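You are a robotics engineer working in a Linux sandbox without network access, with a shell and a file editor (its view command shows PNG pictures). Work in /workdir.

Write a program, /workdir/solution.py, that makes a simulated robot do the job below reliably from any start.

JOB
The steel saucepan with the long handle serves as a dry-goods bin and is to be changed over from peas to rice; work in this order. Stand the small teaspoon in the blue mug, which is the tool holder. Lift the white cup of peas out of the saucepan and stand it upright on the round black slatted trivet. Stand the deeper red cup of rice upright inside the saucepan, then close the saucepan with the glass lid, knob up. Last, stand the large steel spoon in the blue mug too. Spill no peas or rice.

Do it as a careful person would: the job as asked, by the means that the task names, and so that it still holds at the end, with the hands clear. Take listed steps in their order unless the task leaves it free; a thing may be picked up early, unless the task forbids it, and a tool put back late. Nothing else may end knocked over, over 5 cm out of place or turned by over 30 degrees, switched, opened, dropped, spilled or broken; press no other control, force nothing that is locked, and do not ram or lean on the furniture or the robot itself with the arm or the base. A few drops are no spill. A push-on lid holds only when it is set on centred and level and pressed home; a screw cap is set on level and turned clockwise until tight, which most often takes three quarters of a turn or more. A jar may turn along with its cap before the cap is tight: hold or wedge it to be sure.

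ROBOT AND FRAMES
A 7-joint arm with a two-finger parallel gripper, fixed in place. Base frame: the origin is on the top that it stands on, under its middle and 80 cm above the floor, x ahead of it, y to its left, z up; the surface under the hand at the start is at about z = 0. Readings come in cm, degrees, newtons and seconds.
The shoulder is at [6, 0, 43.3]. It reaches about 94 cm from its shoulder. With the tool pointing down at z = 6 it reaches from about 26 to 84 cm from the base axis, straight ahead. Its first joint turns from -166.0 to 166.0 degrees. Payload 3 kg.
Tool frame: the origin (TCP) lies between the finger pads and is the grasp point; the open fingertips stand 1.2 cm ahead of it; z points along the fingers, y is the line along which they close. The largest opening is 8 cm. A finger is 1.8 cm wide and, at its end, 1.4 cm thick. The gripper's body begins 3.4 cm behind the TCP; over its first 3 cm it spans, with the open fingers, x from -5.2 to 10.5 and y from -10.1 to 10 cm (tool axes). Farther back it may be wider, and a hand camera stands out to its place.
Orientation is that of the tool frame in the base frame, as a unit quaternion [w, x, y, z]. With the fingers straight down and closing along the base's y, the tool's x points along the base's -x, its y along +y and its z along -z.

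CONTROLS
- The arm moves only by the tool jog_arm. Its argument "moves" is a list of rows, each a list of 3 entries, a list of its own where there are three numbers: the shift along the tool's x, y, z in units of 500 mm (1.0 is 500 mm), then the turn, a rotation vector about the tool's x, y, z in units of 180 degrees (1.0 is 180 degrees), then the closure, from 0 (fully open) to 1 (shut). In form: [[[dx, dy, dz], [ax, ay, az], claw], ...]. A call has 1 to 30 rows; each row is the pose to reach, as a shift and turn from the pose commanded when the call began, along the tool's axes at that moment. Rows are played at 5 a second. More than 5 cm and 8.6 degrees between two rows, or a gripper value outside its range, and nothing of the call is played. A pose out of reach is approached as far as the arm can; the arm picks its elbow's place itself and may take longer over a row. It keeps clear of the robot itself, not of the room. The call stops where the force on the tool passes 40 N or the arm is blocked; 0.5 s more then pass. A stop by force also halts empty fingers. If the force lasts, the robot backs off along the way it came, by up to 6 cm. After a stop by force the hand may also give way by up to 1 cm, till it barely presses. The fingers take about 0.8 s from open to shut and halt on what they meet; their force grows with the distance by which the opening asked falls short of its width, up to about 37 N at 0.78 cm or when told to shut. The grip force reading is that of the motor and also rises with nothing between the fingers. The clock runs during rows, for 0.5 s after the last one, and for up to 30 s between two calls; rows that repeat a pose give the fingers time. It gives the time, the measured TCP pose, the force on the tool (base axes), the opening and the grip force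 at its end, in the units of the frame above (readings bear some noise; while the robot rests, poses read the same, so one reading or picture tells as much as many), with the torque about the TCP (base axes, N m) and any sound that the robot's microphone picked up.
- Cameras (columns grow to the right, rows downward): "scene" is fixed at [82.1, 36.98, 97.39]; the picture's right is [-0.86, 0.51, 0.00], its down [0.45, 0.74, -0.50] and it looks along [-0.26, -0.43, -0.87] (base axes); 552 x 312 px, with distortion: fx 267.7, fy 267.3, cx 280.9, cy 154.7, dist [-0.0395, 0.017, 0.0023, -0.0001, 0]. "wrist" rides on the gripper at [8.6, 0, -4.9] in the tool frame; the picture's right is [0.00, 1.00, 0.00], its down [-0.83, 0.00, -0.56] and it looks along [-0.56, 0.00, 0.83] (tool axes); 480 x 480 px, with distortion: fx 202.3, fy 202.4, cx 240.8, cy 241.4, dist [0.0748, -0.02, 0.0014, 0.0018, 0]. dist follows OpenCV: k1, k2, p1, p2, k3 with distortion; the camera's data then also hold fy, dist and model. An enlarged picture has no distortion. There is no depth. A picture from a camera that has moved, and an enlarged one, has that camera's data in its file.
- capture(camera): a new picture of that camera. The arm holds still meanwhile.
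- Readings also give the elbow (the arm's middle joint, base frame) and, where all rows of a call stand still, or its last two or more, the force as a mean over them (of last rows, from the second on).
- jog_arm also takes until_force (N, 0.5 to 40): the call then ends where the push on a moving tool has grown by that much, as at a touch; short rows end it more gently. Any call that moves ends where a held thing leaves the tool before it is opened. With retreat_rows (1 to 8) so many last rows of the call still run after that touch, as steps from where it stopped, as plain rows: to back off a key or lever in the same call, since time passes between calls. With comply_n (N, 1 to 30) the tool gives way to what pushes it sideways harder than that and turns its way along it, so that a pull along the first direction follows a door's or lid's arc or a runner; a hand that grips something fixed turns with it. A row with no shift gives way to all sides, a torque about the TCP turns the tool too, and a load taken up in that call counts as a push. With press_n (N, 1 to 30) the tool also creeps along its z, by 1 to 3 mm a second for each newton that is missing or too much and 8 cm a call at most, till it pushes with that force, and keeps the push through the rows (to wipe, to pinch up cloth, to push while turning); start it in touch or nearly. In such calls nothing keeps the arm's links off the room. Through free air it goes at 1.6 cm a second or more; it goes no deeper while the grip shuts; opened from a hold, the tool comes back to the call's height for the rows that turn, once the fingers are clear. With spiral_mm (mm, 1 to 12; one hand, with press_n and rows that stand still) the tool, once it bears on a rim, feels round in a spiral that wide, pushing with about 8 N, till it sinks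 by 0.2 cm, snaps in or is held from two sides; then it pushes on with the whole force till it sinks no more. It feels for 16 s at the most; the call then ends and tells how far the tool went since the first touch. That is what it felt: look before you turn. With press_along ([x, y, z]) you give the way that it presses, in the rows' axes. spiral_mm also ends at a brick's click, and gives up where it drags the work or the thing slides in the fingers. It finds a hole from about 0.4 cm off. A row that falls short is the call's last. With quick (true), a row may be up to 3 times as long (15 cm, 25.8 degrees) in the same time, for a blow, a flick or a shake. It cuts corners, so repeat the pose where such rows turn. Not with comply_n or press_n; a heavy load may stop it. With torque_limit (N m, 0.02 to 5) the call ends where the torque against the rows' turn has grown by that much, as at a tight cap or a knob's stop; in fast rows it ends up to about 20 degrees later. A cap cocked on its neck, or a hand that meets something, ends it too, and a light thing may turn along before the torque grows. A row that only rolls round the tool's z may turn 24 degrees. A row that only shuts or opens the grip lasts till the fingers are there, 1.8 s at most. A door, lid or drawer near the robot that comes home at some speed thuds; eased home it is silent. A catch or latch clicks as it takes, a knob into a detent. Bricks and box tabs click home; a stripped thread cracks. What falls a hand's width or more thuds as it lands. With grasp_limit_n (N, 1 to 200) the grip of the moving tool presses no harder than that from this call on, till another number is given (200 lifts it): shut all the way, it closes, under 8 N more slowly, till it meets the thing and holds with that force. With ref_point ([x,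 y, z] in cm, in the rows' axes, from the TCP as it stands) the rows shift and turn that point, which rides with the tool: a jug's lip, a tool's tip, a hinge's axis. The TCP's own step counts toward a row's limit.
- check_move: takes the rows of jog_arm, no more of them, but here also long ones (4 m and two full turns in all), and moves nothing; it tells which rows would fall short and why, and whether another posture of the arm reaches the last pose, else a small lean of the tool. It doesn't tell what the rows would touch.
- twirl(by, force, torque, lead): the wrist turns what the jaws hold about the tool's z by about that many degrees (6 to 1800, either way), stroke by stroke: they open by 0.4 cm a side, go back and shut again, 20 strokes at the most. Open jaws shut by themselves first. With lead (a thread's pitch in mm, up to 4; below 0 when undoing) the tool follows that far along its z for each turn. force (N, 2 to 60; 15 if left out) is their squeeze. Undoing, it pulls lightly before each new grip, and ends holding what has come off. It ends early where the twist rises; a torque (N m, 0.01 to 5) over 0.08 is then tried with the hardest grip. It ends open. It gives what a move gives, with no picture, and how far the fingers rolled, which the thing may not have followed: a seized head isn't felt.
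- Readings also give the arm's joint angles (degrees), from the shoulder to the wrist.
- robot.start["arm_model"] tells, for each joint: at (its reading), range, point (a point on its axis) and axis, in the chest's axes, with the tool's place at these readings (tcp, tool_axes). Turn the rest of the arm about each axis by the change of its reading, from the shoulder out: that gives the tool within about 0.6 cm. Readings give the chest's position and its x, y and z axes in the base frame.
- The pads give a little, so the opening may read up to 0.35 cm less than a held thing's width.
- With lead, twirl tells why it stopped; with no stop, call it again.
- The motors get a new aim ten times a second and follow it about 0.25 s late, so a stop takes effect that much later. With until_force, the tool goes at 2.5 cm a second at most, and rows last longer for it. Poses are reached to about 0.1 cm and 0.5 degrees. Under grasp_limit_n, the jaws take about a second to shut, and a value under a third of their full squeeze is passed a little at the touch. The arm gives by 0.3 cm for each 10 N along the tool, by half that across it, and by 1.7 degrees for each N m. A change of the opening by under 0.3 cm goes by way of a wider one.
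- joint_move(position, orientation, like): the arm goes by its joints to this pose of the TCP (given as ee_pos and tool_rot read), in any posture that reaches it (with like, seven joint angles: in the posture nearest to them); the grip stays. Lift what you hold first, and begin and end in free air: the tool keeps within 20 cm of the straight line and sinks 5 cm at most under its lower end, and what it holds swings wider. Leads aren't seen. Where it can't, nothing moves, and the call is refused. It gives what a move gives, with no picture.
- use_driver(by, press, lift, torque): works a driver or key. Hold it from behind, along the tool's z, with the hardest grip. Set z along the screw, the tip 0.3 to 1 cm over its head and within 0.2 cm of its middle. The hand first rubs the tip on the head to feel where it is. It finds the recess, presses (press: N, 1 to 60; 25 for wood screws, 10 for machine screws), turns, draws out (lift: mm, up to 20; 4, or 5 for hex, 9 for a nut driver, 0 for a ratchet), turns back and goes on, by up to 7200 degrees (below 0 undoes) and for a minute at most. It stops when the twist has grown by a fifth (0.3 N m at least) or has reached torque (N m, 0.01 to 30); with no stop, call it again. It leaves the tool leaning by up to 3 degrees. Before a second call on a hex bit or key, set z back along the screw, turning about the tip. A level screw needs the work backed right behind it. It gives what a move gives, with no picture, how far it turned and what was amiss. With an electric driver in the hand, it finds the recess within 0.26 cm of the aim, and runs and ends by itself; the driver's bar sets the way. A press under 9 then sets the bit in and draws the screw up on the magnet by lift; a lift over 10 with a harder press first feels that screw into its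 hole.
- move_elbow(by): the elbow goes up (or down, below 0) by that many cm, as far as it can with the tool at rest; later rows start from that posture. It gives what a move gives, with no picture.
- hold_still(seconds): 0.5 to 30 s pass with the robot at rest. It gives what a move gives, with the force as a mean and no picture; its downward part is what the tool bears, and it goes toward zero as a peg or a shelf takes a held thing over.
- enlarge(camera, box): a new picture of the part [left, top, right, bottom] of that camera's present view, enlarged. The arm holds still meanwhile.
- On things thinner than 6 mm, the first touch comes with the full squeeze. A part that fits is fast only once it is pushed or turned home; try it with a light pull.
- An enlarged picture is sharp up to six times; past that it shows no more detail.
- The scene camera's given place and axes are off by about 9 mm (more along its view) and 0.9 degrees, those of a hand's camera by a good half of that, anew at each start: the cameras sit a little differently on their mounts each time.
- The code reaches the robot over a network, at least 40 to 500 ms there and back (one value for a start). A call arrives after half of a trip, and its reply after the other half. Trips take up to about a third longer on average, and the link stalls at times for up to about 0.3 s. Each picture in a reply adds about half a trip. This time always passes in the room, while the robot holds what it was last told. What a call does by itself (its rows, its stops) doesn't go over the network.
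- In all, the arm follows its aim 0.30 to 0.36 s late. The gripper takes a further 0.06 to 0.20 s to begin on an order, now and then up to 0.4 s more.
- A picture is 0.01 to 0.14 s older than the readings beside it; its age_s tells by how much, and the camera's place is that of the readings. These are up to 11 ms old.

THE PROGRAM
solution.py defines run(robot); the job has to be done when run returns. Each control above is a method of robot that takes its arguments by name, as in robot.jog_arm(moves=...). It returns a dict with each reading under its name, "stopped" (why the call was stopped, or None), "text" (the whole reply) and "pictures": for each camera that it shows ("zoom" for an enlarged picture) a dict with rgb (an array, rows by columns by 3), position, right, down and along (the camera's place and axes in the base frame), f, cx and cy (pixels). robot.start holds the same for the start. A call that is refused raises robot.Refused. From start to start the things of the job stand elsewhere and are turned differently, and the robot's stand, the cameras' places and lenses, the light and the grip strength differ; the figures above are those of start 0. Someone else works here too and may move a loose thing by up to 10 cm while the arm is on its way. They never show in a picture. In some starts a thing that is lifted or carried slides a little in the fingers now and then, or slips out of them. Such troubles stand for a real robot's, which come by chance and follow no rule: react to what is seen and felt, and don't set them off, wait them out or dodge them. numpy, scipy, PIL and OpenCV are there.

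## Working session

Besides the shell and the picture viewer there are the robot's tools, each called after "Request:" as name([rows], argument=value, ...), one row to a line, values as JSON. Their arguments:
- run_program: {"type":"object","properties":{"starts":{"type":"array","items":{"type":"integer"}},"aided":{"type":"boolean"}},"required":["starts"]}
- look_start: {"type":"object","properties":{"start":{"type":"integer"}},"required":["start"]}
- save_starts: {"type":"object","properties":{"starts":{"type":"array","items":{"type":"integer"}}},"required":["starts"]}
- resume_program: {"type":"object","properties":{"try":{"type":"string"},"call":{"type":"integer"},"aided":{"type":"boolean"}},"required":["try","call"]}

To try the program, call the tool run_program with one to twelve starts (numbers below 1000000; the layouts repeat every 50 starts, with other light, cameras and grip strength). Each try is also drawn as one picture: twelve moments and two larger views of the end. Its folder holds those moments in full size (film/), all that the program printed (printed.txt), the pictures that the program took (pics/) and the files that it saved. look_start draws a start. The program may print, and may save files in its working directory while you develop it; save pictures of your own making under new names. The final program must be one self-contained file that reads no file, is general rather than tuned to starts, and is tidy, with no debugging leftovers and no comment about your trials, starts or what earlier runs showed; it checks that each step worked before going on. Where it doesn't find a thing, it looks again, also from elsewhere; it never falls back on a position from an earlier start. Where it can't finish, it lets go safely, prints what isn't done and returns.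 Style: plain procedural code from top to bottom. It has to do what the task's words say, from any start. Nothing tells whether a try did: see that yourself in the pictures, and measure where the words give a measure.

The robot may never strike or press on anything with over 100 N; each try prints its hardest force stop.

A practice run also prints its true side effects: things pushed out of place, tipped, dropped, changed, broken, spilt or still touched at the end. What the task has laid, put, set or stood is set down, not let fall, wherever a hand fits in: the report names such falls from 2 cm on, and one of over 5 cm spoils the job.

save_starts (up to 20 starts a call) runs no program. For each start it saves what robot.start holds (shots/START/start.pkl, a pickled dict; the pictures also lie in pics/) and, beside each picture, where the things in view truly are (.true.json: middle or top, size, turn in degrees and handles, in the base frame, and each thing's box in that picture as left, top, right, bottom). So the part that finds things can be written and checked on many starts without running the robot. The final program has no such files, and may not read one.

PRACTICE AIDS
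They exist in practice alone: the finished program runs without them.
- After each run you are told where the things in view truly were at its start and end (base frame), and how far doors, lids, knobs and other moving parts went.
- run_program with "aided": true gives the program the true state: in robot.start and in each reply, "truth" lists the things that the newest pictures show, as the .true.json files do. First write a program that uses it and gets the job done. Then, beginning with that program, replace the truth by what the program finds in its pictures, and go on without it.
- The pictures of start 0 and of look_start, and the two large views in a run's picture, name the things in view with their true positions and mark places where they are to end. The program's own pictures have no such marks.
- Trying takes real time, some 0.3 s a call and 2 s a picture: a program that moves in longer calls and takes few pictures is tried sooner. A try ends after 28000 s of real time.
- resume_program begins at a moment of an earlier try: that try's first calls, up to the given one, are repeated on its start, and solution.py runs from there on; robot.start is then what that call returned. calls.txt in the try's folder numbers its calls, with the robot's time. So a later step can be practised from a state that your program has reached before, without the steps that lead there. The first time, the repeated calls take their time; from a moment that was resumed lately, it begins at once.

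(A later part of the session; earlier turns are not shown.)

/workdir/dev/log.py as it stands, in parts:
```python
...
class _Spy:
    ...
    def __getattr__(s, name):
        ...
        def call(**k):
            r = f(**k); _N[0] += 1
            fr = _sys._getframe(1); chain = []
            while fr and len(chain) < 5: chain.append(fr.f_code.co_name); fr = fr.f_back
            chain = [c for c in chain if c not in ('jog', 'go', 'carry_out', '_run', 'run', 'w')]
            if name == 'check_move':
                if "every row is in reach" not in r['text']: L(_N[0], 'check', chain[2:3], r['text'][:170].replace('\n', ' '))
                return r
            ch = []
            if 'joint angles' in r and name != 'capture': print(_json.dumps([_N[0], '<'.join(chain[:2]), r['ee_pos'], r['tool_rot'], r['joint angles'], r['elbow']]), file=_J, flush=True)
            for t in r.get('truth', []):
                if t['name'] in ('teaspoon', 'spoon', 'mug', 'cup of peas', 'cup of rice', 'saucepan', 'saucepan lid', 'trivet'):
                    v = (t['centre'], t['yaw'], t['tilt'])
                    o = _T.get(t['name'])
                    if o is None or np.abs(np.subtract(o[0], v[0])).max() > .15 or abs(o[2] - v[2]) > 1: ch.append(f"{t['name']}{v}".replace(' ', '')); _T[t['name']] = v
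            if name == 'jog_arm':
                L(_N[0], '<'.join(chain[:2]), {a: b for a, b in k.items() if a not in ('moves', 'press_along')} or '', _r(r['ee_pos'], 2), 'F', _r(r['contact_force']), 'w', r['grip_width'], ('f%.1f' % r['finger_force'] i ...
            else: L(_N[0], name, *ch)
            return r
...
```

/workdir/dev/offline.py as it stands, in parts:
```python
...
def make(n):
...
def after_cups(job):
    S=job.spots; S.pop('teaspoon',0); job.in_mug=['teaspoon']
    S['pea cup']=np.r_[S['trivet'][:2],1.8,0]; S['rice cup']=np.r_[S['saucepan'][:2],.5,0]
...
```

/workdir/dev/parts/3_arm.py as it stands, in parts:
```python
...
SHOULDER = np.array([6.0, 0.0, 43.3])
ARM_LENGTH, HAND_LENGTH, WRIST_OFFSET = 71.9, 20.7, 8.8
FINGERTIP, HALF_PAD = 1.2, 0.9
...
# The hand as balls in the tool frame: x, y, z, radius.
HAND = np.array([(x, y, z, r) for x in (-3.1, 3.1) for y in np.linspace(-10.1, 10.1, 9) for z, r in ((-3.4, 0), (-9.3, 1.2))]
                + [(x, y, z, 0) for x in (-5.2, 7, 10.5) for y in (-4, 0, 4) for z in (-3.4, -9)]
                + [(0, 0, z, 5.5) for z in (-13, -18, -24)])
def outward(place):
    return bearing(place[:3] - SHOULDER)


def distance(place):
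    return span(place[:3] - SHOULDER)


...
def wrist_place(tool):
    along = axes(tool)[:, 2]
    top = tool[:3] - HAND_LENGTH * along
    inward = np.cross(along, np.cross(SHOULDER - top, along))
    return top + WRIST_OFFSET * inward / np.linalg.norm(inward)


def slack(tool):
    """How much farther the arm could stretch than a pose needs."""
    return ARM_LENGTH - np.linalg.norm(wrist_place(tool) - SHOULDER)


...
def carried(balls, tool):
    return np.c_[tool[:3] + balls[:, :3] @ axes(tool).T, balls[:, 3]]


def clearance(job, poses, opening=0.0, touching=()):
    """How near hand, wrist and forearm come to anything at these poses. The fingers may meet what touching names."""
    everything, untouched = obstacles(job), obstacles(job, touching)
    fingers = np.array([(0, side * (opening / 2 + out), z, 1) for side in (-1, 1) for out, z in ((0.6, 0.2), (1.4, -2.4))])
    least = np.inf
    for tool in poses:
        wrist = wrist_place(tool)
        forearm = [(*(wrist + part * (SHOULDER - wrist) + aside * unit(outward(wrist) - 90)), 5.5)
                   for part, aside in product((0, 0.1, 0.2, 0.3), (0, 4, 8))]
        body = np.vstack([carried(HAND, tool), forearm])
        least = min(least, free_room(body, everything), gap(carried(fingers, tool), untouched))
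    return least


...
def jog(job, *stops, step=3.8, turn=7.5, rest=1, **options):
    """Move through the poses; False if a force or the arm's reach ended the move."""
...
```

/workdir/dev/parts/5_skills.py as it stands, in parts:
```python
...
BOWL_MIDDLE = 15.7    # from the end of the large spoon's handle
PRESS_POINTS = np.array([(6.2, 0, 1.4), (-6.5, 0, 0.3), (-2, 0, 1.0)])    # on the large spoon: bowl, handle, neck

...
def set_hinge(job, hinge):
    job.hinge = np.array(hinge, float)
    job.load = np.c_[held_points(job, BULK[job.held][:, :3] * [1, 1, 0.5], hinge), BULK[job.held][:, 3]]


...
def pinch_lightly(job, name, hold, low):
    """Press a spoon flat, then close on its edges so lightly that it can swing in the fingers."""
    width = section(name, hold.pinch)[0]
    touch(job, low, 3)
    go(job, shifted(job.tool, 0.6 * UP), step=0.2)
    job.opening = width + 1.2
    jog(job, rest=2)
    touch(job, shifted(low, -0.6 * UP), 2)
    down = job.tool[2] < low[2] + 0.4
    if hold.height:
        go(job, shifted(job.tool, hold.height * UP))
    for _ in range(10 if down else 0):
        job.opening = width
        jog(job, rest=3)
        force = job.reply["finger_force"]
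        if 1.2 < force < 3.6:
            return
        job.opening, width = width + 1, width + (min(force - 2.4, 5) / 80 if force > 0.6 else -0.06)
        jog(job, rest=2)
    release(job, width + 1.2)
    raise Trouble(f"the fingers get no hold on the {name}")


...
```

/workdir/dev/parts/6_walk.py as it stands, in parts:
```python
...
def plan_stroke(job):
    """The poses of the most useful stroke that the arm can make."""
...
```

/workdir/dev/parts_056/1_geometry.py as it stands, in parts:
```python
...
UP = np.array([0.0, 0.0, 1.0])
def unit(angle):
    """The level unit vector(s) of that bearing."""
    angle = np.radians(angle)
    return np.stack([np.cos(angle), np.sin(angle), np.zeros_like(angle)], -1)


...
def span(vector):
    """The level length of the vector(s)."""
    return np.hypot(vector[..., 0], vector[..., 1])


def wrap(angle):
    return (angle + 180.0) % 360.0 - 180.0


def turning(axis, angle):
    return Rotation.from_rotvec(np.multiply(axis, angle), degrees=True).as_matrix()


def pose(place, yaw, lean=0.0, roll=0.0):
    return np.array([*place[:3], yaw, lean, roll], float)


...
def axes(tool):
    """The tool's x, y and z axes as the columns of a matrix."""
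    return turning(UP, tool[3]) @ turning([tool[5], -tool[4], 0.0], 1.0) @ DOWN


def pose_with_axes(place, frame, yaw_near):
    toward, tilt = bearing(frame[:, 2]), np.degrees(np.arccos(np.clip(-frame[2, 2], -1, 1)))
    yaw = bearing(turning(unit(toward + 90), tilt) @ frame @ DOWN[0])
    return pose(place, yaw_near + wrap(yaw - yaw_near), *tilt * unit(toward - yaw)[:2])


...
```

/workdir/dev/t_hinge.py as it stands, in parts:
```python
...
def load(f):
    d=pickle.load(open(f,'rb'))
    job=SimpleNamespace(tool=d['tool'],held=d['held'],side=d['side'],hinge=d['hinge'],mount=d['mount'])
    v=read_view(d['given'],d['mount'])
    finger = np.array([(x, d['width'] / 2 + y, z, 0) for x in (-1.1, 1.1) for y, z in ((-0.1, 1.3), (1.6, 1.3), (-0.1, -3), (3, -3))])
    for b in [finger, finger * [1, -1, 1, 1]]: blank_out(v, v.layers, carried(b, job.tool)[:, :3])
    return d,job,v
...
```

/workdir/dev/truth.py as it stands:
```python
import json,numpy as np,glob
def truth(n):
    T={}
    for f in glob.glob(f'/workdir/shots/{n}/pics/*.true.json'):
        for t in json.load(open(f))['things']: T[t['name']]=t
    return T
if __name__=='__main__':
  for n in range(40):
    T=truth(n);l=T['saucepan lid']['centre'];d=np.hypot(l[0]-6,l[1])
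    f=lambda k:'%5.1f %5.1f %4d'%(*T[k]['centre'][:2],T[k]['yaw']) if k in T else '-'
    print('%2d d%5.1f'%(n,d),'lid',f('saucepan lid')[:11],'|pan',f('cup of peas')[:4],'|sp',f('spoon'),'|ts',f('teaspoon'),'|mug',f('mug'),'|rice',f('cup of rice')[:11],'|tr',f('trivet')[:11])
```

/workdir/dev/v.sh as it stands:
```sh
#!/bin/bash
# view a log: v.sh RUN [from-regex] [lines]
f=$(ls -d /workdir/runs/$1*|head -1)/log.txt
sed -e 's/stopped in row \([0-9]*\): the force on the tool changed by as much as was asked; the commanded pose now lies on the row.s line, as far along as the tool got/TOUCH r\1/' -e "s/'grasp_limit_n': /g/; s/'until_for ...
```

```bash
cd /workdir; cat > dev/fk.py <<'E'
import sys,json,glob,pickle; sys.path.insert(0,'/workdir/dev')
from offline import *
AM=pickle.load(open('/workdir/shots/25/start.pkl','rb'))['arm_model']
def fk(q):
    P=np.array(AM['point'],float)+[0,0,43.3]; A=np.array(AM['axis'],float); A/=np.linalg.norm(A,axis=1)[:,None]
    for j in range(7):
        R=turning(A[j],q[j]-AM['at'][j]); P[j+1:]=P[j]+(P[j+1:]-P[j])@R.T; A[j+1:]=A[j+1:]@R.T
    return P,A
def rows(pat):
    for f in sorted(glob.glob(f'/workdir/runs/{pat}/joints.txt')):
        for l in open(f):
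            n,ch,p,qq,q,e=json.loads(l); w,x,y,z=qq
            yield f.split('/')[-2],n,ch,pose_with_axes(p,Rotation.from_quat([x,y,z,w]).as_matrix(),180),np.array(q)
E
cat > /tmp/a.py <<'E'
import sys; sys.path.insert(0,'/workdir/dev')
from fk import *
np.set_printoptions(precision=1,suppress=True,linewidth=200)
last=None
for r,n,ch,t,q in rows('058_start[12][45]'):
    if ch.startswith('walk_lid') and t[2]<8:
        P,A=fk(q); W=P[5]; Wm=wrist_place(t); B=W-8.5*A[5]; Bm=Wm+8*unit(outward(Wm)-90)
        F=turning(UP,-outward(t))
        key=(round(t[4]),round(t[5]),round(t[3]/5))
        if key==last: continue
        last=key
        print(r[-2:],n,'yaw',round(wrap(t[3]-outward(t)-180)),t[4:].round(),'slack %.1f'%slack(t),'q356',q[[2,4,5]].round(),'dW',F@(W-Wm),'dB',F@(B-Bm),'Bz %.1f'%B[2])
E
python3 /tmp/a.py | awk 'NR<=26 || NR%3==0' | head -60
```

```text
14 252 yaw -14 [-45.  -0.] slack 6.3 q356 [-16. -80.  -2.] dW [ 5.4 -5.3  6.4] dB [11.5  2.9 12.3] Bz 28.2
14 259 yaw 10 [-39.  29.] slack 0.3 q356 [  3. -65.  22.] dW [ 1.2 -1.8  2.1] dB [5.2 2.2 8.3] Bz 24.3
14 260 yaw 15 [-37.  36.] slack 0.1 q356 [ -8. -57.  24.] dW [ 0.9 -1.1  1.7] dB [4.7 3.4 8.3] Bz 23.9
14 261 yaw -4 [-45.   3.] slack 2.6 q356 [ -4. -55.   1.] dW [ 2.2 -5.   2.9] dB [ 6.9 -1.8  8.1] Bz 22.3
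14 262 yaw -6 [-45.   0.] slack 5.0 q356 [-20. -57. -10.] dW [ 3.7 -6.4  4.5] dB [ 9.3 -1.  10.3] Bz 24.1
14 269 yaw 10 [-28.  32.] slack 0.5 q356 [  2. -57.  33.] dW [ 1.  -1.6  1.6] dB [4.7 1.7 7.3] Bz 25.6
14 270 yaw 12 [-28.  35.] slack 0.4 q356 [  0. -59.  33.] dW [ 1.1 -1.5  1.8] dB [4.9 2.2 7.8] Bz 25.8
14 271 yaw -12 [-35.   1.] slack 3.1 q356 [  9. -52.  14.] dW [ 1.4 -3.9  1.5] dB [ 5.5 -2.2  5.3] Bz 23.1
14 272 yaw -13 [-35.  -0.] slack 5.1 q356 [  5. -55.   9.] dW [ 1.9 -4.7  2. ] dB [ 6.7 -2.3  6.1] Bz 23.7
14 274 yaw -12 [-45.   0.] slack 6.3 q356 [-26. -64.  -8.] dW [ 4.7 -5.4  5.7] dB [10.6  1.8 11.7] Bz 27.5
14 279 yaw 15 [-39.  29.] slack 0.2 q356 [-12. -44.  14.] dW [ 1.  -1.7  1.8] dB [4.7 1.5 7.7] Bz 22.6
14 280 yaw 20 [-36.  36.] slack 0.3 q356 [-18. -48.  15.] dW [ 1.2 -1.6  2.2] dB [5.3 2.9 8.7] Bz 23.8
14 281 yaw 9 [-43.  12.] slack 4.3 q356 [-15. -55.  -6.] dW [ 3.1 -5.9  3.8] dB [ 8.5 -1.4  9.5] Bz 23.5
14 282 yaw 0 [-45.   0.] slack 6.6 q356 [-22. -47. -18.] dW [ 3.4 -7.9  3.5] dB [ 8.8 -3.7  8.9] Bz 22.4
14 289 yaw 8 [-39.  28.] slack 0.2 q356 [-10. -49.  21.] dW [ 0.9 -1.4  1.6] dB [4.6 2.2 7.8] Bz 23.8
14 290 yaw 14 [-37.  36.] slack 0.2 q356 [-14. -52.  22.] dW [ 1.1 -1.4  2. ] dB [5.1 3.4 8.6] Bz 24.5
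14 291 yaw 2 [-44.  13.] slack 5.5 q356 [ -8. -89.   4.] dW [ 5.4 -4.8  6.5] dB [11.5  3.7 12.4] Bz 26.9
14 292 yaw -7 [-45.   0.] slack 7.6 q356 [ -11. -112.   -4.] dW [ 8.7 -5.5  9.3] dB [14.3  6.5 14.3] Bz 28.3
14 299 yaw 0 [-20.  31.] slack 1.5 q356 [  8. -59.  47.] dW [ 1.2 -1.9  1.7] dB [5.  1.  6.7] Bz 28.0
14 300 yaw 2 [-19.  34.] slack 1.1 q356 [  7. -59.  49.] dW [ 1.1 -1.7  1.7] dB [4.8 1.4 7. ] Bz 28.1
14 301 yaw -20 [-25.   0.] slack 4.0 q356 [ 17. -51.  26.] dW [ 1.1 -3.5  1. ] dB [ 4.9 -2.4  3.9] Bz 24.8
14 304 yaw -19 [-45.   0.] slack 8.3 q356 [-26. -83.  -2.] dW [ 6.2 -3.9  7.2] dB [12.5  5.9 12.5] Bz 29.3
14 309 yaw 0 [-20.  31.] slack 0.9 q356 [  7. -56.  47.] dW [ 1.  -1.7  1.5] dB [4.5 1.  6.5] Bz 27.7
14 310 yaw 2 [-19.  34.] slack 0.8 q356 [  5. -56.  49.] dW [ 1.  -1.5  1.5] dB [4.4 1.4 6.8] Bz 27.8
14 311 yaw -14 [-24.  14.] slack 2.0 q356 [ 12. -50.  39.] dW [ 0.9 -2.4  1.2] dB [ 4.4 -0.9  5. ] Bz 26.9
14 312 yaw -22 [-25.   0.] slack 5.7 q356 [ 15. -55.  24.] dW [ 1.5 -3.9  1.3] dB [ 5.9 -2.3  4.5] Bz 25.5
14 314 yaw -22 [-45.  -0.] slack 8.0 q356 [-23. -80.   2.] dW [ 5.6 -3.8  6.5] dB [11.8  5.3 12.1] Bz 29.2
14 321 yaw -19 [-25.   0.] slack 4.2 q356 [ 15. -48.  25.] dW [ 1.  -3.4  1. ] dB [ 4.8 -2.4  3.7] Bz 24.9
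14 330 yaw 8 [-37.  36.] slack 0.3 q356 [ -6. -62.  30.] dW [ 1.1 -1.2  1.9] dB [5.1 3.9 8.5] Bz 25.2
14 339 yaw 0 [-20.  31.] slack 2.7 q356 [ 13. -66.  47.] dW [ 1.6 -2.3  2.1] dB [5.9 1.1 7.1] Bz 28.6
14 344 yaw -20 [-45.   0.] slack 9.5 q356 [  -4. -104.   11.] dW [ 6.5 -3.7  7.4] dB [12.8  6.5 12.5] Bz 29.7
14 351 yaw -5 [-44.  13.] slack 7.3 q356 [ -3. -98.  12.] dW [ 5.6 -3.6  6.6] dB [11.9  5.7 12.1] Bz 27.9
14 360 yaw 1 [-19.  34.] slack 4.2 q356 [  7. -66.  45.] dW [ 2.  -2.4  2.5] dB [6.7 1.7 7.5] Bz 28.8
14 369 yaw 0 [-20.  31.] slack 4.3 q356 [  7. -64.  42.] dW [ 1.9 -2.4  2.4] dB [6.6 1.3 7.3] Bz 28.6
14 372 yaw -22 [-25.  -0.] slack 9.0 q356 [ 14. -62.  20.] dW [ 2.3 -4.8  1.8] dB [ 7.5 -2.4  5.2] Bz 26.2
14 380 yaw 1 [-36.  36.] slack 0.8 q356 [ -1. -72.  37.] dW [ 1.5 -1.3  2.4] dB [5.8 4.4 8.9] Bz 26.1
14 389 yaw 0 [-20.  31.] slack 6.8 q356 [  4. -66.  39.] dW [ 2.5 -2.8  2.8] dB [7.6 1.6 7.6] Bz 28.9
14 392 yaw -23 [-25.  -0.] slack 11.6 q356 [ 10. -65.  16.] dW [ 2.9 -5.3  2.2] dB [ 8.6 -2.3  5.6] Bz 26.7
14 517 yaw -5 [-29.  32.] slack 0.4 q356 [-44.   3.  37.] dW [-0.   0.2 -0.1] dB [1.6 2.3 5.6] Bz 25.4
14 520 yaw -22 [-35.  -0.] slack 11.1 q356 [-23.  12.  -5.] dW [-0.2  1.6 -0.6] dB [-0.2  1.4  1.7] Bz 20.5
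14 528 yaw 2 [-19.  34.] slack 7.4 q356 [-40.   0.  24.] dW [-0.1 -0.  -0.1] dB [1.6 1.9 5.2] Bz 26.4
14 532 yaw -23 [-45.  -0.] slack 14.7 q356 [-28.  21. -20.] dW [-0.5  3.4 -1.8] dB [-0.9  3.4  1. ] Bz 18.8
14 539 yaw -25 [-44.  13.] slack 9.0 q356 [-44.  -6.   5.] dW [ 0.2 -0.4  0.5] dB [3.  2.5 6.4] Bz 25.2
14 548 yaw -12 [-19.  34.] slack 0.3 q356 [-24. -18.  54.] dW [ 0.2 -0.6  0.5] dB [2.3 1.5 5.7] Bz 27.8
14 557 yaw -9 [-25.   1.] slack 15.6 q356 [ -9. -22.  -4.] dW [ 0.7 -2.8  0.6] dB [ 3.6 -2.4  2.7] Bz 23.8
25 139 yaw 31 [-20.  31.] slack 1.5 q356 [ 18. -69.  28.] dW [ 1.4 -3.1  1.9] dB [ 5.7 -0.5  6.7] Bz 25.0
25 142 yaw 12 [-25.  -0.] slack 7.4 q356 [ 32. -59.  20.] dW [ 1.1 -5.1  0. ] dB [ 5.2 -4.5  1.1] Bz 22.1
25 163 yaw 2 [-29.  32.] slack 0.9 q356 [-13. -42.  33.] dW [ 0.9 -1.3  1.5] dB [4.5 2.  7.3] Bz 26.3
25 166 yaw -13 [-35.  -0.] slack 9.5 q356 [-14. -42.  -4.] dW [ 2.1 -4.7  2.1] dB [ 6.9 -2.2  6.4] Bz 24.3
25 174 yaw 1 [-37.  36.] slack 0.6 q356 [-29. -35.  29.] dW [ 0.8 -0.8  1.5] dB [4.4 3.9 8.1] Bz 25.5
25 183 yaw 13 [-20.  31.] slack 7.3 q356 [-13. -53.  22.] dW [ 2.3 -2.9  2.8] dB [7.4 1.4 7.8] Bz 28.0
25 186 yaw -10 [-25.  -0.] slack 11.8 q356 [  3. -43.   6.] dW [ 1.5 -4.6  1. ] dB [ 6.  -3.3  3.5] Bz 24.4
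25 194 yaw -5 [-36.  36.] slack 1.4 q356 [-36. -26.  30.] dW [ 0.7 -0.8  1.3] dB [4.1 3.8 7.8] Bz 25.6
25 203 yaw -16 [-39.  29.] slack 1.8 q356 [-34. -26.  32.] dW [ 0.7 -0.8  1.2] dB [4.  3.3 7.6] Bz 26.3
25 206 yaw -36 [-45.  -0.] slack 12.0 q356 [-44. -22.  -5.] dW [ 1.4 -1.6  2. ] dB [5.8 2.8 8. ] Bz 26.1
25 215 yaw -11 [-24.  11.] slack 13.7 q356 [-15. -35.   6.] dW [ 1.6 -3.4  1.6] dB [ 6.1 -1.3  5.2] Bz 26.6
25 223 yaw -20 [-20.  31.] slack 0.7 q356 [-12. -30.  57.] dW [ 0.5 -0.9  0.7] dB [3.  1.1 5.7] Bz 28.3
25 226 yaw -35 [-25.  -0.] slack 13.7 q356 [-14. -33.   8.] dW [ 1.4 -3.1  1.4] dB [ 5.5 -1.5  4.8] Bz 26.6
```

```bash
cd /workdir; cat > /tmp/a.py <<'E'
import sys; sys.path.insert(0,'/workdir/dev')
from fk import *
np.set_printoptions(precision=1,suppress=True,linewidth=200)
job=make(25); pan=job.spots['saucepan'][:3]
for r,n,ch,t,q in rows('058_start25'):
    if 130<n<156:
        P,A=fk(q); W=P[5]; Wm=wrist_place(t); B=W-8.5*A[5]
        print(n,ch[:9],t,q.round(),'W',W,'Wm',Wm,'B',B,'r %.1f %.1f'%(span(W-pan),span(B-pan)))
E
python3 /tmp/a.py; dev/v.sh 058_start25 "^133 " 16 200
```

```text
131 travel<li [ 54.1  59.9  12.  217.6 -44.9  -0.2] [  46.   60.    1.   78. -109.    7.  -65.] W [49.5 46.2 29.2] Wm [41.  44.1 21.3] B [51.7 52.3 34.7] r 19.7 25.5
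132 walk_lid< [ 54.1  60.    6.9 217.8 -45.2   0.4] [  46.   67.    2.   71. -114.    9.  -61.] W [49.5 46.9 24.6] Wm [41.4 44.  16.4] B [51.1 53.4 29.9] r 20.4 26.6
133 grip<walk [ 54.1  60.    6.9 217.8 -45.2   0.4] [  46.   67.    2.   71. -114.    9.  -61.] W [49.5 46.9 24.6] Wm [41.4 44.  16.4] B [51.1 53.4 29.9] r 20.4 26.6
134 walk_lid< [ 54.1  59.9   7.  217.5 -44.8  -0.2] [  45.   67.    2.   72. -114.    8.  -61.] W [49.7 46.7 24.7] Wm [41.4 44.  16.5] B [51.4 53.1 29.9] r 20.2 26.3
135 grip<walk [ 54.1  59.9   7.  217.5 -44.9  -0.3] [  45.   67.    2.   72. -114.    8.  -61.] W [49.7 46.7 24.7] Wm [41.4 43.9 16.5] B [51.4 53.1 29.9] r 20.2 26.3
138 walk_lid< [ 68.8  54.    9.  237.5 -24.9   0.2] [  17.   83.   40.   56.  -50.   31. -181.] W [59.7 40.  24.1] Wm [57.3 42.2 24.3] B [66.8 35.3 24. ] r 14.4 15.6
139 walk_lid< [ 68.1  56.8   5.5 253.9 -19.7  31.2] [  34.   86.   18.   45.  -69.   28. -167.] W [56.2 44.6 20.2] Wm [53.1 46.  18.3] B [63.2 43.7 25. ] r 17.9 19.3
140 walk_lid< [ 68.1  56.8   5.4 255.8 -19.3  34. ] [  35.   85.   15.   45.  -71.   26. -165.] W [56.1 44.7 20.1] Wm [52.8 45.8 17.8] B [62.8 44.3 25.2] r 17.9 19.7
141 walk_lid< [ 60.4  58.3   5.5 243.  -23.9  10.5] [  27.   77.   27.   65.  -63.   24. -160.] W [52.8 44.1 21.2] Wm [48.4 46.3 20.3] B [60.7 42.7 23.8] r 17.3 17.3
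142 walk_lid< [ 59.5  55.5   5.8 237.7 -25.1  -0. ] [  19.   75.   32.   75.  -59.   20. -162.] W [53.  40.3 21. ] Wm [48.6 43.  20.9] B [61.1 38.  22.1] r 13.4 13.4
143 grip<walk [ 59.4  55.5   5.7 237.7 -25.1  -0. ] [  19.   75.   32.   75.  -59.   19. -162.] W [53.  40.2 20.9] Wm [48.5 42.9 20.9] B [61.1 37.9 22. ] r 13.3 13.3
144 walk_lid< [ 59.4  55.    6.3 236.8 -40.6  -0.5] [  30.   73.   10.   74.  -70.   -9. -134.] W [54.9 36.3 17.9] Wm [45.7 40.5 16.8] B [62.4 36.9 21.8] r 9.5 13.3
145 back_off [ 59.4  55.1  12.3 236.8 -40.6  -0.5] [  25.   64.   16.   82.  -71.   -5. -137.] W [54.5 36.4 23.8] Wm [46.  40.3 22.7] B [62.1 36.7 27.5] r 9.5 12.9
147 travel<li [ 53.8  60.1  11.9 217.7 -44.8  -0.1] [ 75.  68. -39.  85. -52. -16. -91.] W [47.6 44.2 26.5] Wm [40.8 44.3 21.3] B [52.4 47.8 32.5] r 18.3 20.9
148 travel<li [ 53.8  60.1  11.9 217.7 -44.8  -0.1] [ 75.  68. -39.  85. -52. -16. -91.] W [47.7 44.1 26.5] Wm [40.8 44.3 21.2] B [52.5 47.7 32.5] r 18.2 20.8
151 travel<li [ 50.5  60.7  12.  219.7 -45.2   0.4] [ 83.  70. -46.  90. -48. -20. -89.] W [44.7 44.6 26.7] Wm [38.1 44.4 21.3] B [49.2 48.6 32.7] r 19.9 22.1
152 travel<li [ 50.5  60.6  12.  219.7 -45.2   0.4] [  80.   66.  -36.   95.  -26.  -18. -116.] W [42.  43.5 23.8] Wm [38.1 44.4 21.3] B [48.5 44.  29.2] r 20.4 17.9
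155 travel<li [ 50.5  60.8  11.8 219.5 -44.9  -0.2] [  79.   65.  -35.   94.  -27.  -18. -116.] W [42.2 43.6 23.7] Wm [38.2 44.5 21.2] B [48.8 44.1 29.1] r 20.3 17.9
133 grip<walk_lid {g1} [54.1,59.99,6.91] F [-0.3,-0.2,-0.3] w 3.92 f3.2 spoon([58.8,63.4,4.4],-144.0,23)
134 walk_lid<fetch_lid [54.12,59.9,7.05] F [0.5,0.5,0.2] w 3.92 f2.2 
135 grip<walk_lid {g200} [54.12,59.9,7.04] F [0.3,0.3,-0.3] w 3.89 f27.3 
 * measure_resting_spoon (True,[-67.49,15.83,-1.75]) 0.0s
 * search ('lid',[76.23,76.9,0.0,0.0],0.64) 0.1s
 * plan_stroke (45,-28,10,25,array([72.4,78.2, 0. ])) 1.0s
138 walk_lid<fetch_lid [68.85,53.95,9.01] F [0.5,0.8,-0.2] w 3.89 f27.7 spoon([72.1,58.7,6.1],-125.0,26)
139 walk_lid<fetch_lid [68.1,56.77,5.51] F [-0.8,-1.6,1.3] w 3.89 f27.0 spoon([71.7,61.8,3.5],-125.0,38)
140 walk_lid<fetch_lid [68.07,56.82,5.43] F [0.5,-1.0,0.4] w 3.89 f28.0 saucepanlid([76.4,77.1,3.0],120.0,0) spoon([71.7,61.8,3.5],-125.0,41)
141 walk_lid<fetch_lid [60.41,58.27,5.51] F [-0.1,0.0,0.0] w 3.89 f27.3 saucepanlid([72.6,78.3,2.9],91.0,0) spoon([63.9,63.3,3.5],-125.0,22)
142 walk_lid<fetch_lid [59.45,55.53,5.77] F [0.5,0.1,-0.1] w 3.89 f27.4 spoon([63.0,60.6,3.7],-125.0,17)
143 grip<walk_lid {g1} [59.37,55.49,5.73] F [-0.5,-0.7,-0.1] w 3.92 f3.1 spoon([62.8,60.5,3.6],-125.0,18)
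144 walk_lid<fetch_lid [59.37,55.0,6.29] F [-0.2,-0.4,0.2] w 3.92 f3.4 stopped in row 4: the force on the tool passed its limit at 40 N (the readings are from after the stop); the commanded pose is no
145 back_off [59.38,55.06,12.29] F [0.9,0.6,-0.1] w 3.92 f3.0 spoon([61.8,58.7,7.7],-124.0,46)
 * plan_lid_drag None 0.0s
 * plan_wait_at_lid [[53.7,60.1,6.9,217.6,-45.0,0.0]] 0.4s
```

```bash
cd /workdir; python3 - <<'E'
import sys; sys.path.insert(0,'dev'); from ed import *
fn(A,'wrist_place','''def wrist_places(tool, swivels):
    """The wrist, and the side piece of the forearm beside it, when swivelled about the hand from nearest to the shoulder."""
    along = axes(tool)[:, 2]
    top = tool[:3] - HAND_LENGTH * along
    left = np.cross(SHOULDER - top, along)
    left = turning(np.outer(swivels, along), 1.0) @ left / np.linalg.norm(left)
    wrists = top + WRIST_OFFSET * np.cross(along, left)
    return wrists, wrists - SIDE_PIECE * left
''')
sub(A,'np.linalg.norm(wrist_place(tool) - SHOULDER)','np.linalg.norm(wrist_places(tool, [0])[0] - SHOULDER)')
sub(A,'ARM_LENGTH, HAND_LENGTH, WRIST_OFFSET = 71.9, 20.7, 8.8','ARM_LENGTH, HAND_LENGTH, WRIST_OFFSET, SIDE_PIECE = 71.9, 20.7, 8.8, 8.5')
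sub(A,'''def clearance(''','''def forearm(tool):
    """Wrist and forearm as balls, in every posture that the arm may choose for a pose."""
    wrists, sides = wrist_places(tool, np.arange(-100, 101, 20))
    stretch = np.linalg.norm(wrists - SHOULDER, axis=1)
    possible = stretch < max(ARM_LENGTH, stretch.min() + 0.3)
    ends = np.vstack([wrists[possible], sides[possible]])
    return np.c_[np.vstack([ends, ends + 0.15 * (SHOULDER - ends)]), np.full(2 * len(ends), 5.2)]


def clearance(''')
sub(A,'''        wrist = wrist_place(tool)
        forearm = [(*(wrist + part * (SHOULDER - wrist) + aside * unit(outward(wrist) - 90)), 5.5)
                   for part, aside in product((0, 0.1, 0.2, 0.3), (0, 4, 8))]
        body = np.vstack([carried(HAND, tool), forearm])
''','''        body = np.vstack([carried(HAND, tool), forearm(tool)])
''')
sub(A,'''HAND = np.array([(x, y, z, r) for x in (-3.1, 3.1) for y in np.linspace(-10.1, 10.1, 9) for z, r in ((-3.4, 0), (-9.3, 1.2))]
''','''HAND = np.array([(x, y, -3.4, 0) for x in np.linspace(-3.1, 3.1, 5) for y in np.linspace(-10.1, 10.1, 9)]
                + [(x, y, -9.3, 1.2) for x in (-3.1, 3.1) for y in np.linspace(-10.1, 10.1, 9)]
''')
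sub(S,'''    for _ in range(10 if down else 0):
        job.opening = width
        jog(job, rest=3)
        force = job.reply["finger_force"]
        if 1.2 < force < 3.6:
            return
        job.opening, width = width + 1, width + (min(force - 2.4, 5) / 80 if force > 0.6 else -0.06)
''','''    for tried in range(12 if down else 0):
        job.opening = width
        jog(job, rest=3)
        force = job.reply["finger_force"]
        if 1.2 - tried / 30 < force < LIGHT_PINCH[name] + tried / 6:
            return
        job.opening, width = width + 1, width + (min(force - 2.6, 5) / 80 if force > 0.6 else -0.05)
''')
sub(S,'''PRESS_POINTS =''','''LIGHT_PINCH = {"teaspoon": 3.5, "large spoon": 5.0}    # the force up to which a spoon swings between the pads
PRESS_POINTS =''')
E
cat > /tmp/b.py <<'E'
import sys; sys.path.insert(0,'/workdir/dev')
from fk import *
np.set_printoptions(precision=1,suppress=True,linewidth=200)
worst=[]
for r,n,ch,t,q in rows('058_*'):
    P,A=fk(q); W=P[5]; B=W+8.5*A[5]; f=forearm(t)[:,:3]
    if min(W[2],B[2])<20: worst.append((max(np.linalg.norm(f-W,axis=1).min(),np.linalg.norm(f-B,axis=1).min()),r,n,ch,t,q.round()))
worst.sort(key=lambda w:-w[0]); print(len(worst))
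for w in worst[:6]: print(*w)
job=make(25); after_cups(job); print(clearance(job,[np.array([59.4,55.,6.3,236.8,-40.6,-.5])],4))
job=make(14); after_cups(job); print(clearance(job,[np.array([74.19,-4.56,5.94,167,-25,0])],4))
E
python3 /tmp/b.py
cat > dev/t_strokes.py <<'E'
import sys,time; sys.path.insert(0,'/workdir/dev')
from offline import *
for n in map(int,sys.argv[1:]):
    job=make(n); after_cups(job); job.held='large spoon'; job.side=-1; d=distance(job.spots['lid']); set_hinge(job,[-67,15.8+1.1*np.clip(d-107.2,0,1.25),0])
    print(n,'%.1f'%d,end=': '); t=time.time()
    for k in range(25):
        if distance(job.spots['lid'])<91: break
        p=plan_stroke(job)
        if not p: print('X',job.spots['lid'][:2],end=' '); break
        print('%d,%d,%g,%d'%job.stroke[:4],end=' '); job.spots['lid'][:3]=job.stroke[4]
    print('|',k,round(time.time()-t),'s',flush=True)
E
(python3 dev/t_strokes.py 25 22 4 12 7 18 > /tmp/o1 & python3 dev/t_strokes.py 14 33 31 19 32 36 > /tmp/o2; wait; cat /tmp/o1 /tmp/o2)
```

```text
243
4.163523868448437 058_start14 259 walk_lid<fetch_lid [ 91.7   8.9   5.7 196.1 -39.   28.7] [   5.   95.    3.   29.  -65.   22. -138.]
4.027605805887786 058_start14 280 walk_lid<fetch_lid [ 91.7   8.9   5.5 206.3 -36.2  36.1] [  11.   95.  -18.   32.  -48.   15. -145.]
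3.6645495407211044 058_start14 290 walk_lid<fetch_lid [ 91.6   8.3   5.5 199.8 -36.5  35.8] [  10.   94.  -14.   30.  -52.   22. -139.]
3.5495071619563365 058_start14 270 walk_lid<fetch_lid [ 90.9  -0.1   5.4 191.5 -28.2  34.6] [   2.   90.    0.   35.  -59.   33. -145.]
3.5333922492102006 058_start14 330 walk_lid<fetch_lid [ 90.9  10.2   5.4 194.9 -36.5  36. ] [  11.   94.   -6.   31.  -62.   30. -133.]
3.2882519257826575 058_start14 329 walk_lid<fetch_lid [ 91.1  10.1   5.3 188.8 -39.4  28.6] [   9.   95.   -4.   28.  -59.   28. -132.]
-0.3055467786649517
0.0
25 104.3: 30,-28,-5,25 -50,28,-5,35 -60,28,-10,35 25,-28,-10,25 -70,28,-20,45 -75,28,-25,45 25,-28,-10,25 -80,28,-30,45 | 8 12 s
22 101.6: -60,28,-10,35 -70,28,-20,45 25,-28,-10,25 -75,28,-25,45 -75,18,-30,35 | 5 8 s
4 100.3: -55,28,-10,25 -70,28,-20,45 15,-18,-15,25 -75,28,-25,45 -80,18,-30,45 | 5 9 s
12 105.5: -50,28,0,45 30,-28,-5,25 -45,28,-5,25 -65,28,-15,45 15,-18,-15,25 -70,28,-20,45 -75,18,-25,45 X [72.  66.7] | 7 21 s
7 96.5: -75,28,-25,45 -80,28,-30,45 | 2 1 s
18 98.9: -45,28,-15,25 -70,28,-20,35 -75,28,-25,35 15,-18,-20,25 -85,28,-30,45 | 5 8 s
14 108.1: -30,18,5,35 25,-18,10,35 -35,18,0,35 15,-18,15,25 40,-28,5,35 -30,28,0,25 -55,28,-5,45 -60,28,-10,45 15,-18,-20,25 -70,28,-15,45 15,-18,-20,25 -75,28,-20,45 15,-18,-20,25 -75,28,-25,35 -85,18,-35,45 | 15 31 s
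33 107.4: 15,-18,0,25 -30,18,5,35 15,-18,0,25 -35,18,0,45 15,-18,0,25 -35,18,-5,45 -40,18,0,35 20,-18,-10,25 -50,28,-5,45 20,-28,-10,25 -55,28,-5,35 -65,28,-15,45 15,-18,-15,25 -70,28,-20,45 20,-28,-15,35 -75,28,-25,45 -75,18,-30,35 | 17 36 s
31 107.6: -30,18,0,35 30,-28,-5,35 -40,28,0,35 -50,28,0,35 25,-28,-10,25 -60,28,-10,45 30,-28,-5,25 -55,28,-10,25 -70,28,-20,45 15,-18,-15,25 -75,28,-25,35 -80,18,-30,35 | 12 14 s
19 102.9: -50,28,-10,35 -65,28,-15,45 35,-28,0,25 -70,28,-20,35 -75,28,-25,35 15,-18,-20,25 -80,28,-30,35 | 7 6 s
32 104.0: -40,28,-10,35 -60,28,-10,45 -65,18,-10,35 X [104.4  -3.7] | 3 8 s
36 96.5: -60,28,-20,25 -80,28,-25,35 | 2 0 s
```

```bash
cd /workdir && wc -l dev/parts/* && ls dev runs | head -150
```

```text
  123 dev/parts/1_geometry.py
  160 dev/parts/2_vision.py
  224 dev/parts/3_arm.py
  173 dev/parts/4_find.py
  380 dev/parts/5_skills.py
  123 dev/parts/6_walk.py
   79 dev/parts/7_run.py
 1262 total
dev:
a.png
b.png
base.py
build.sh
cal.py
data.py
ed.py
fk.py
lib.py
log.py
m0.png
m1.png
mont.py
mounts0.pkl
mounts1.pkl
offline.py
old_walk_bowl.py
parts
parts_041
parts_048
parts_050
parts_056
pic.py
plot.py
q.sh
see.py
slips.sh
t_elbow.py
t_grip.py
t_hinge.py
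t_lid.py
t_pivot.py
t_seat.py
t_see.py
t_spat.py
t_stage.py
t_strokes.py
t_tip.py
t_walk.py
tile.py
truth.py
util.py
v.sh
w.sh

runs:
002_start1
004_start1
005_start15
006_start2
007_start17
008_start17
009_start17
010_start17
011_start17
012_start17
013_start26
014_start26
015_start26
016_start26
017_start26
018_start14
019_start14
020_start14
021_start14
022_start14
023_start14
024_start14
025_start14
026_start0
027_start0
027_start12
027_start14
027_start17
027_start2
027_start22
027_start25
027_start28
027_start33
027_start37
027_start5
027_start6
028_start1
029_start1
030_start1
031_start26
031_start9
032_start9
033_start9
034_start9
035_start26
035_start9
036_start9
037_start9
038_start26
038_start3
038_start9
039_start26
039_start3
040_start14
041_start14
041_start19
042_start14
043_start14
043_start19
044_start32
045_start14
045_start19
045_start22
045_start31
046_start31
047_start19
048_start26
049_start0
049_start1
049_start19
049_start31
050_start0
050_start12
050_start20
050_start23
050_start4
050_start6
051_start12
051_start14
051_start27
051_start5
052_start5
053_start35
054_start21
055_start10
055_start3
055_start5
055_start7
055_start8
055_start9
056_start11
056_start13
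056_start15
056_start16
056_start17
056_start18
056_start21
056_start22
056_start24
056_start25
056_start26
056_start5
057_start21
```

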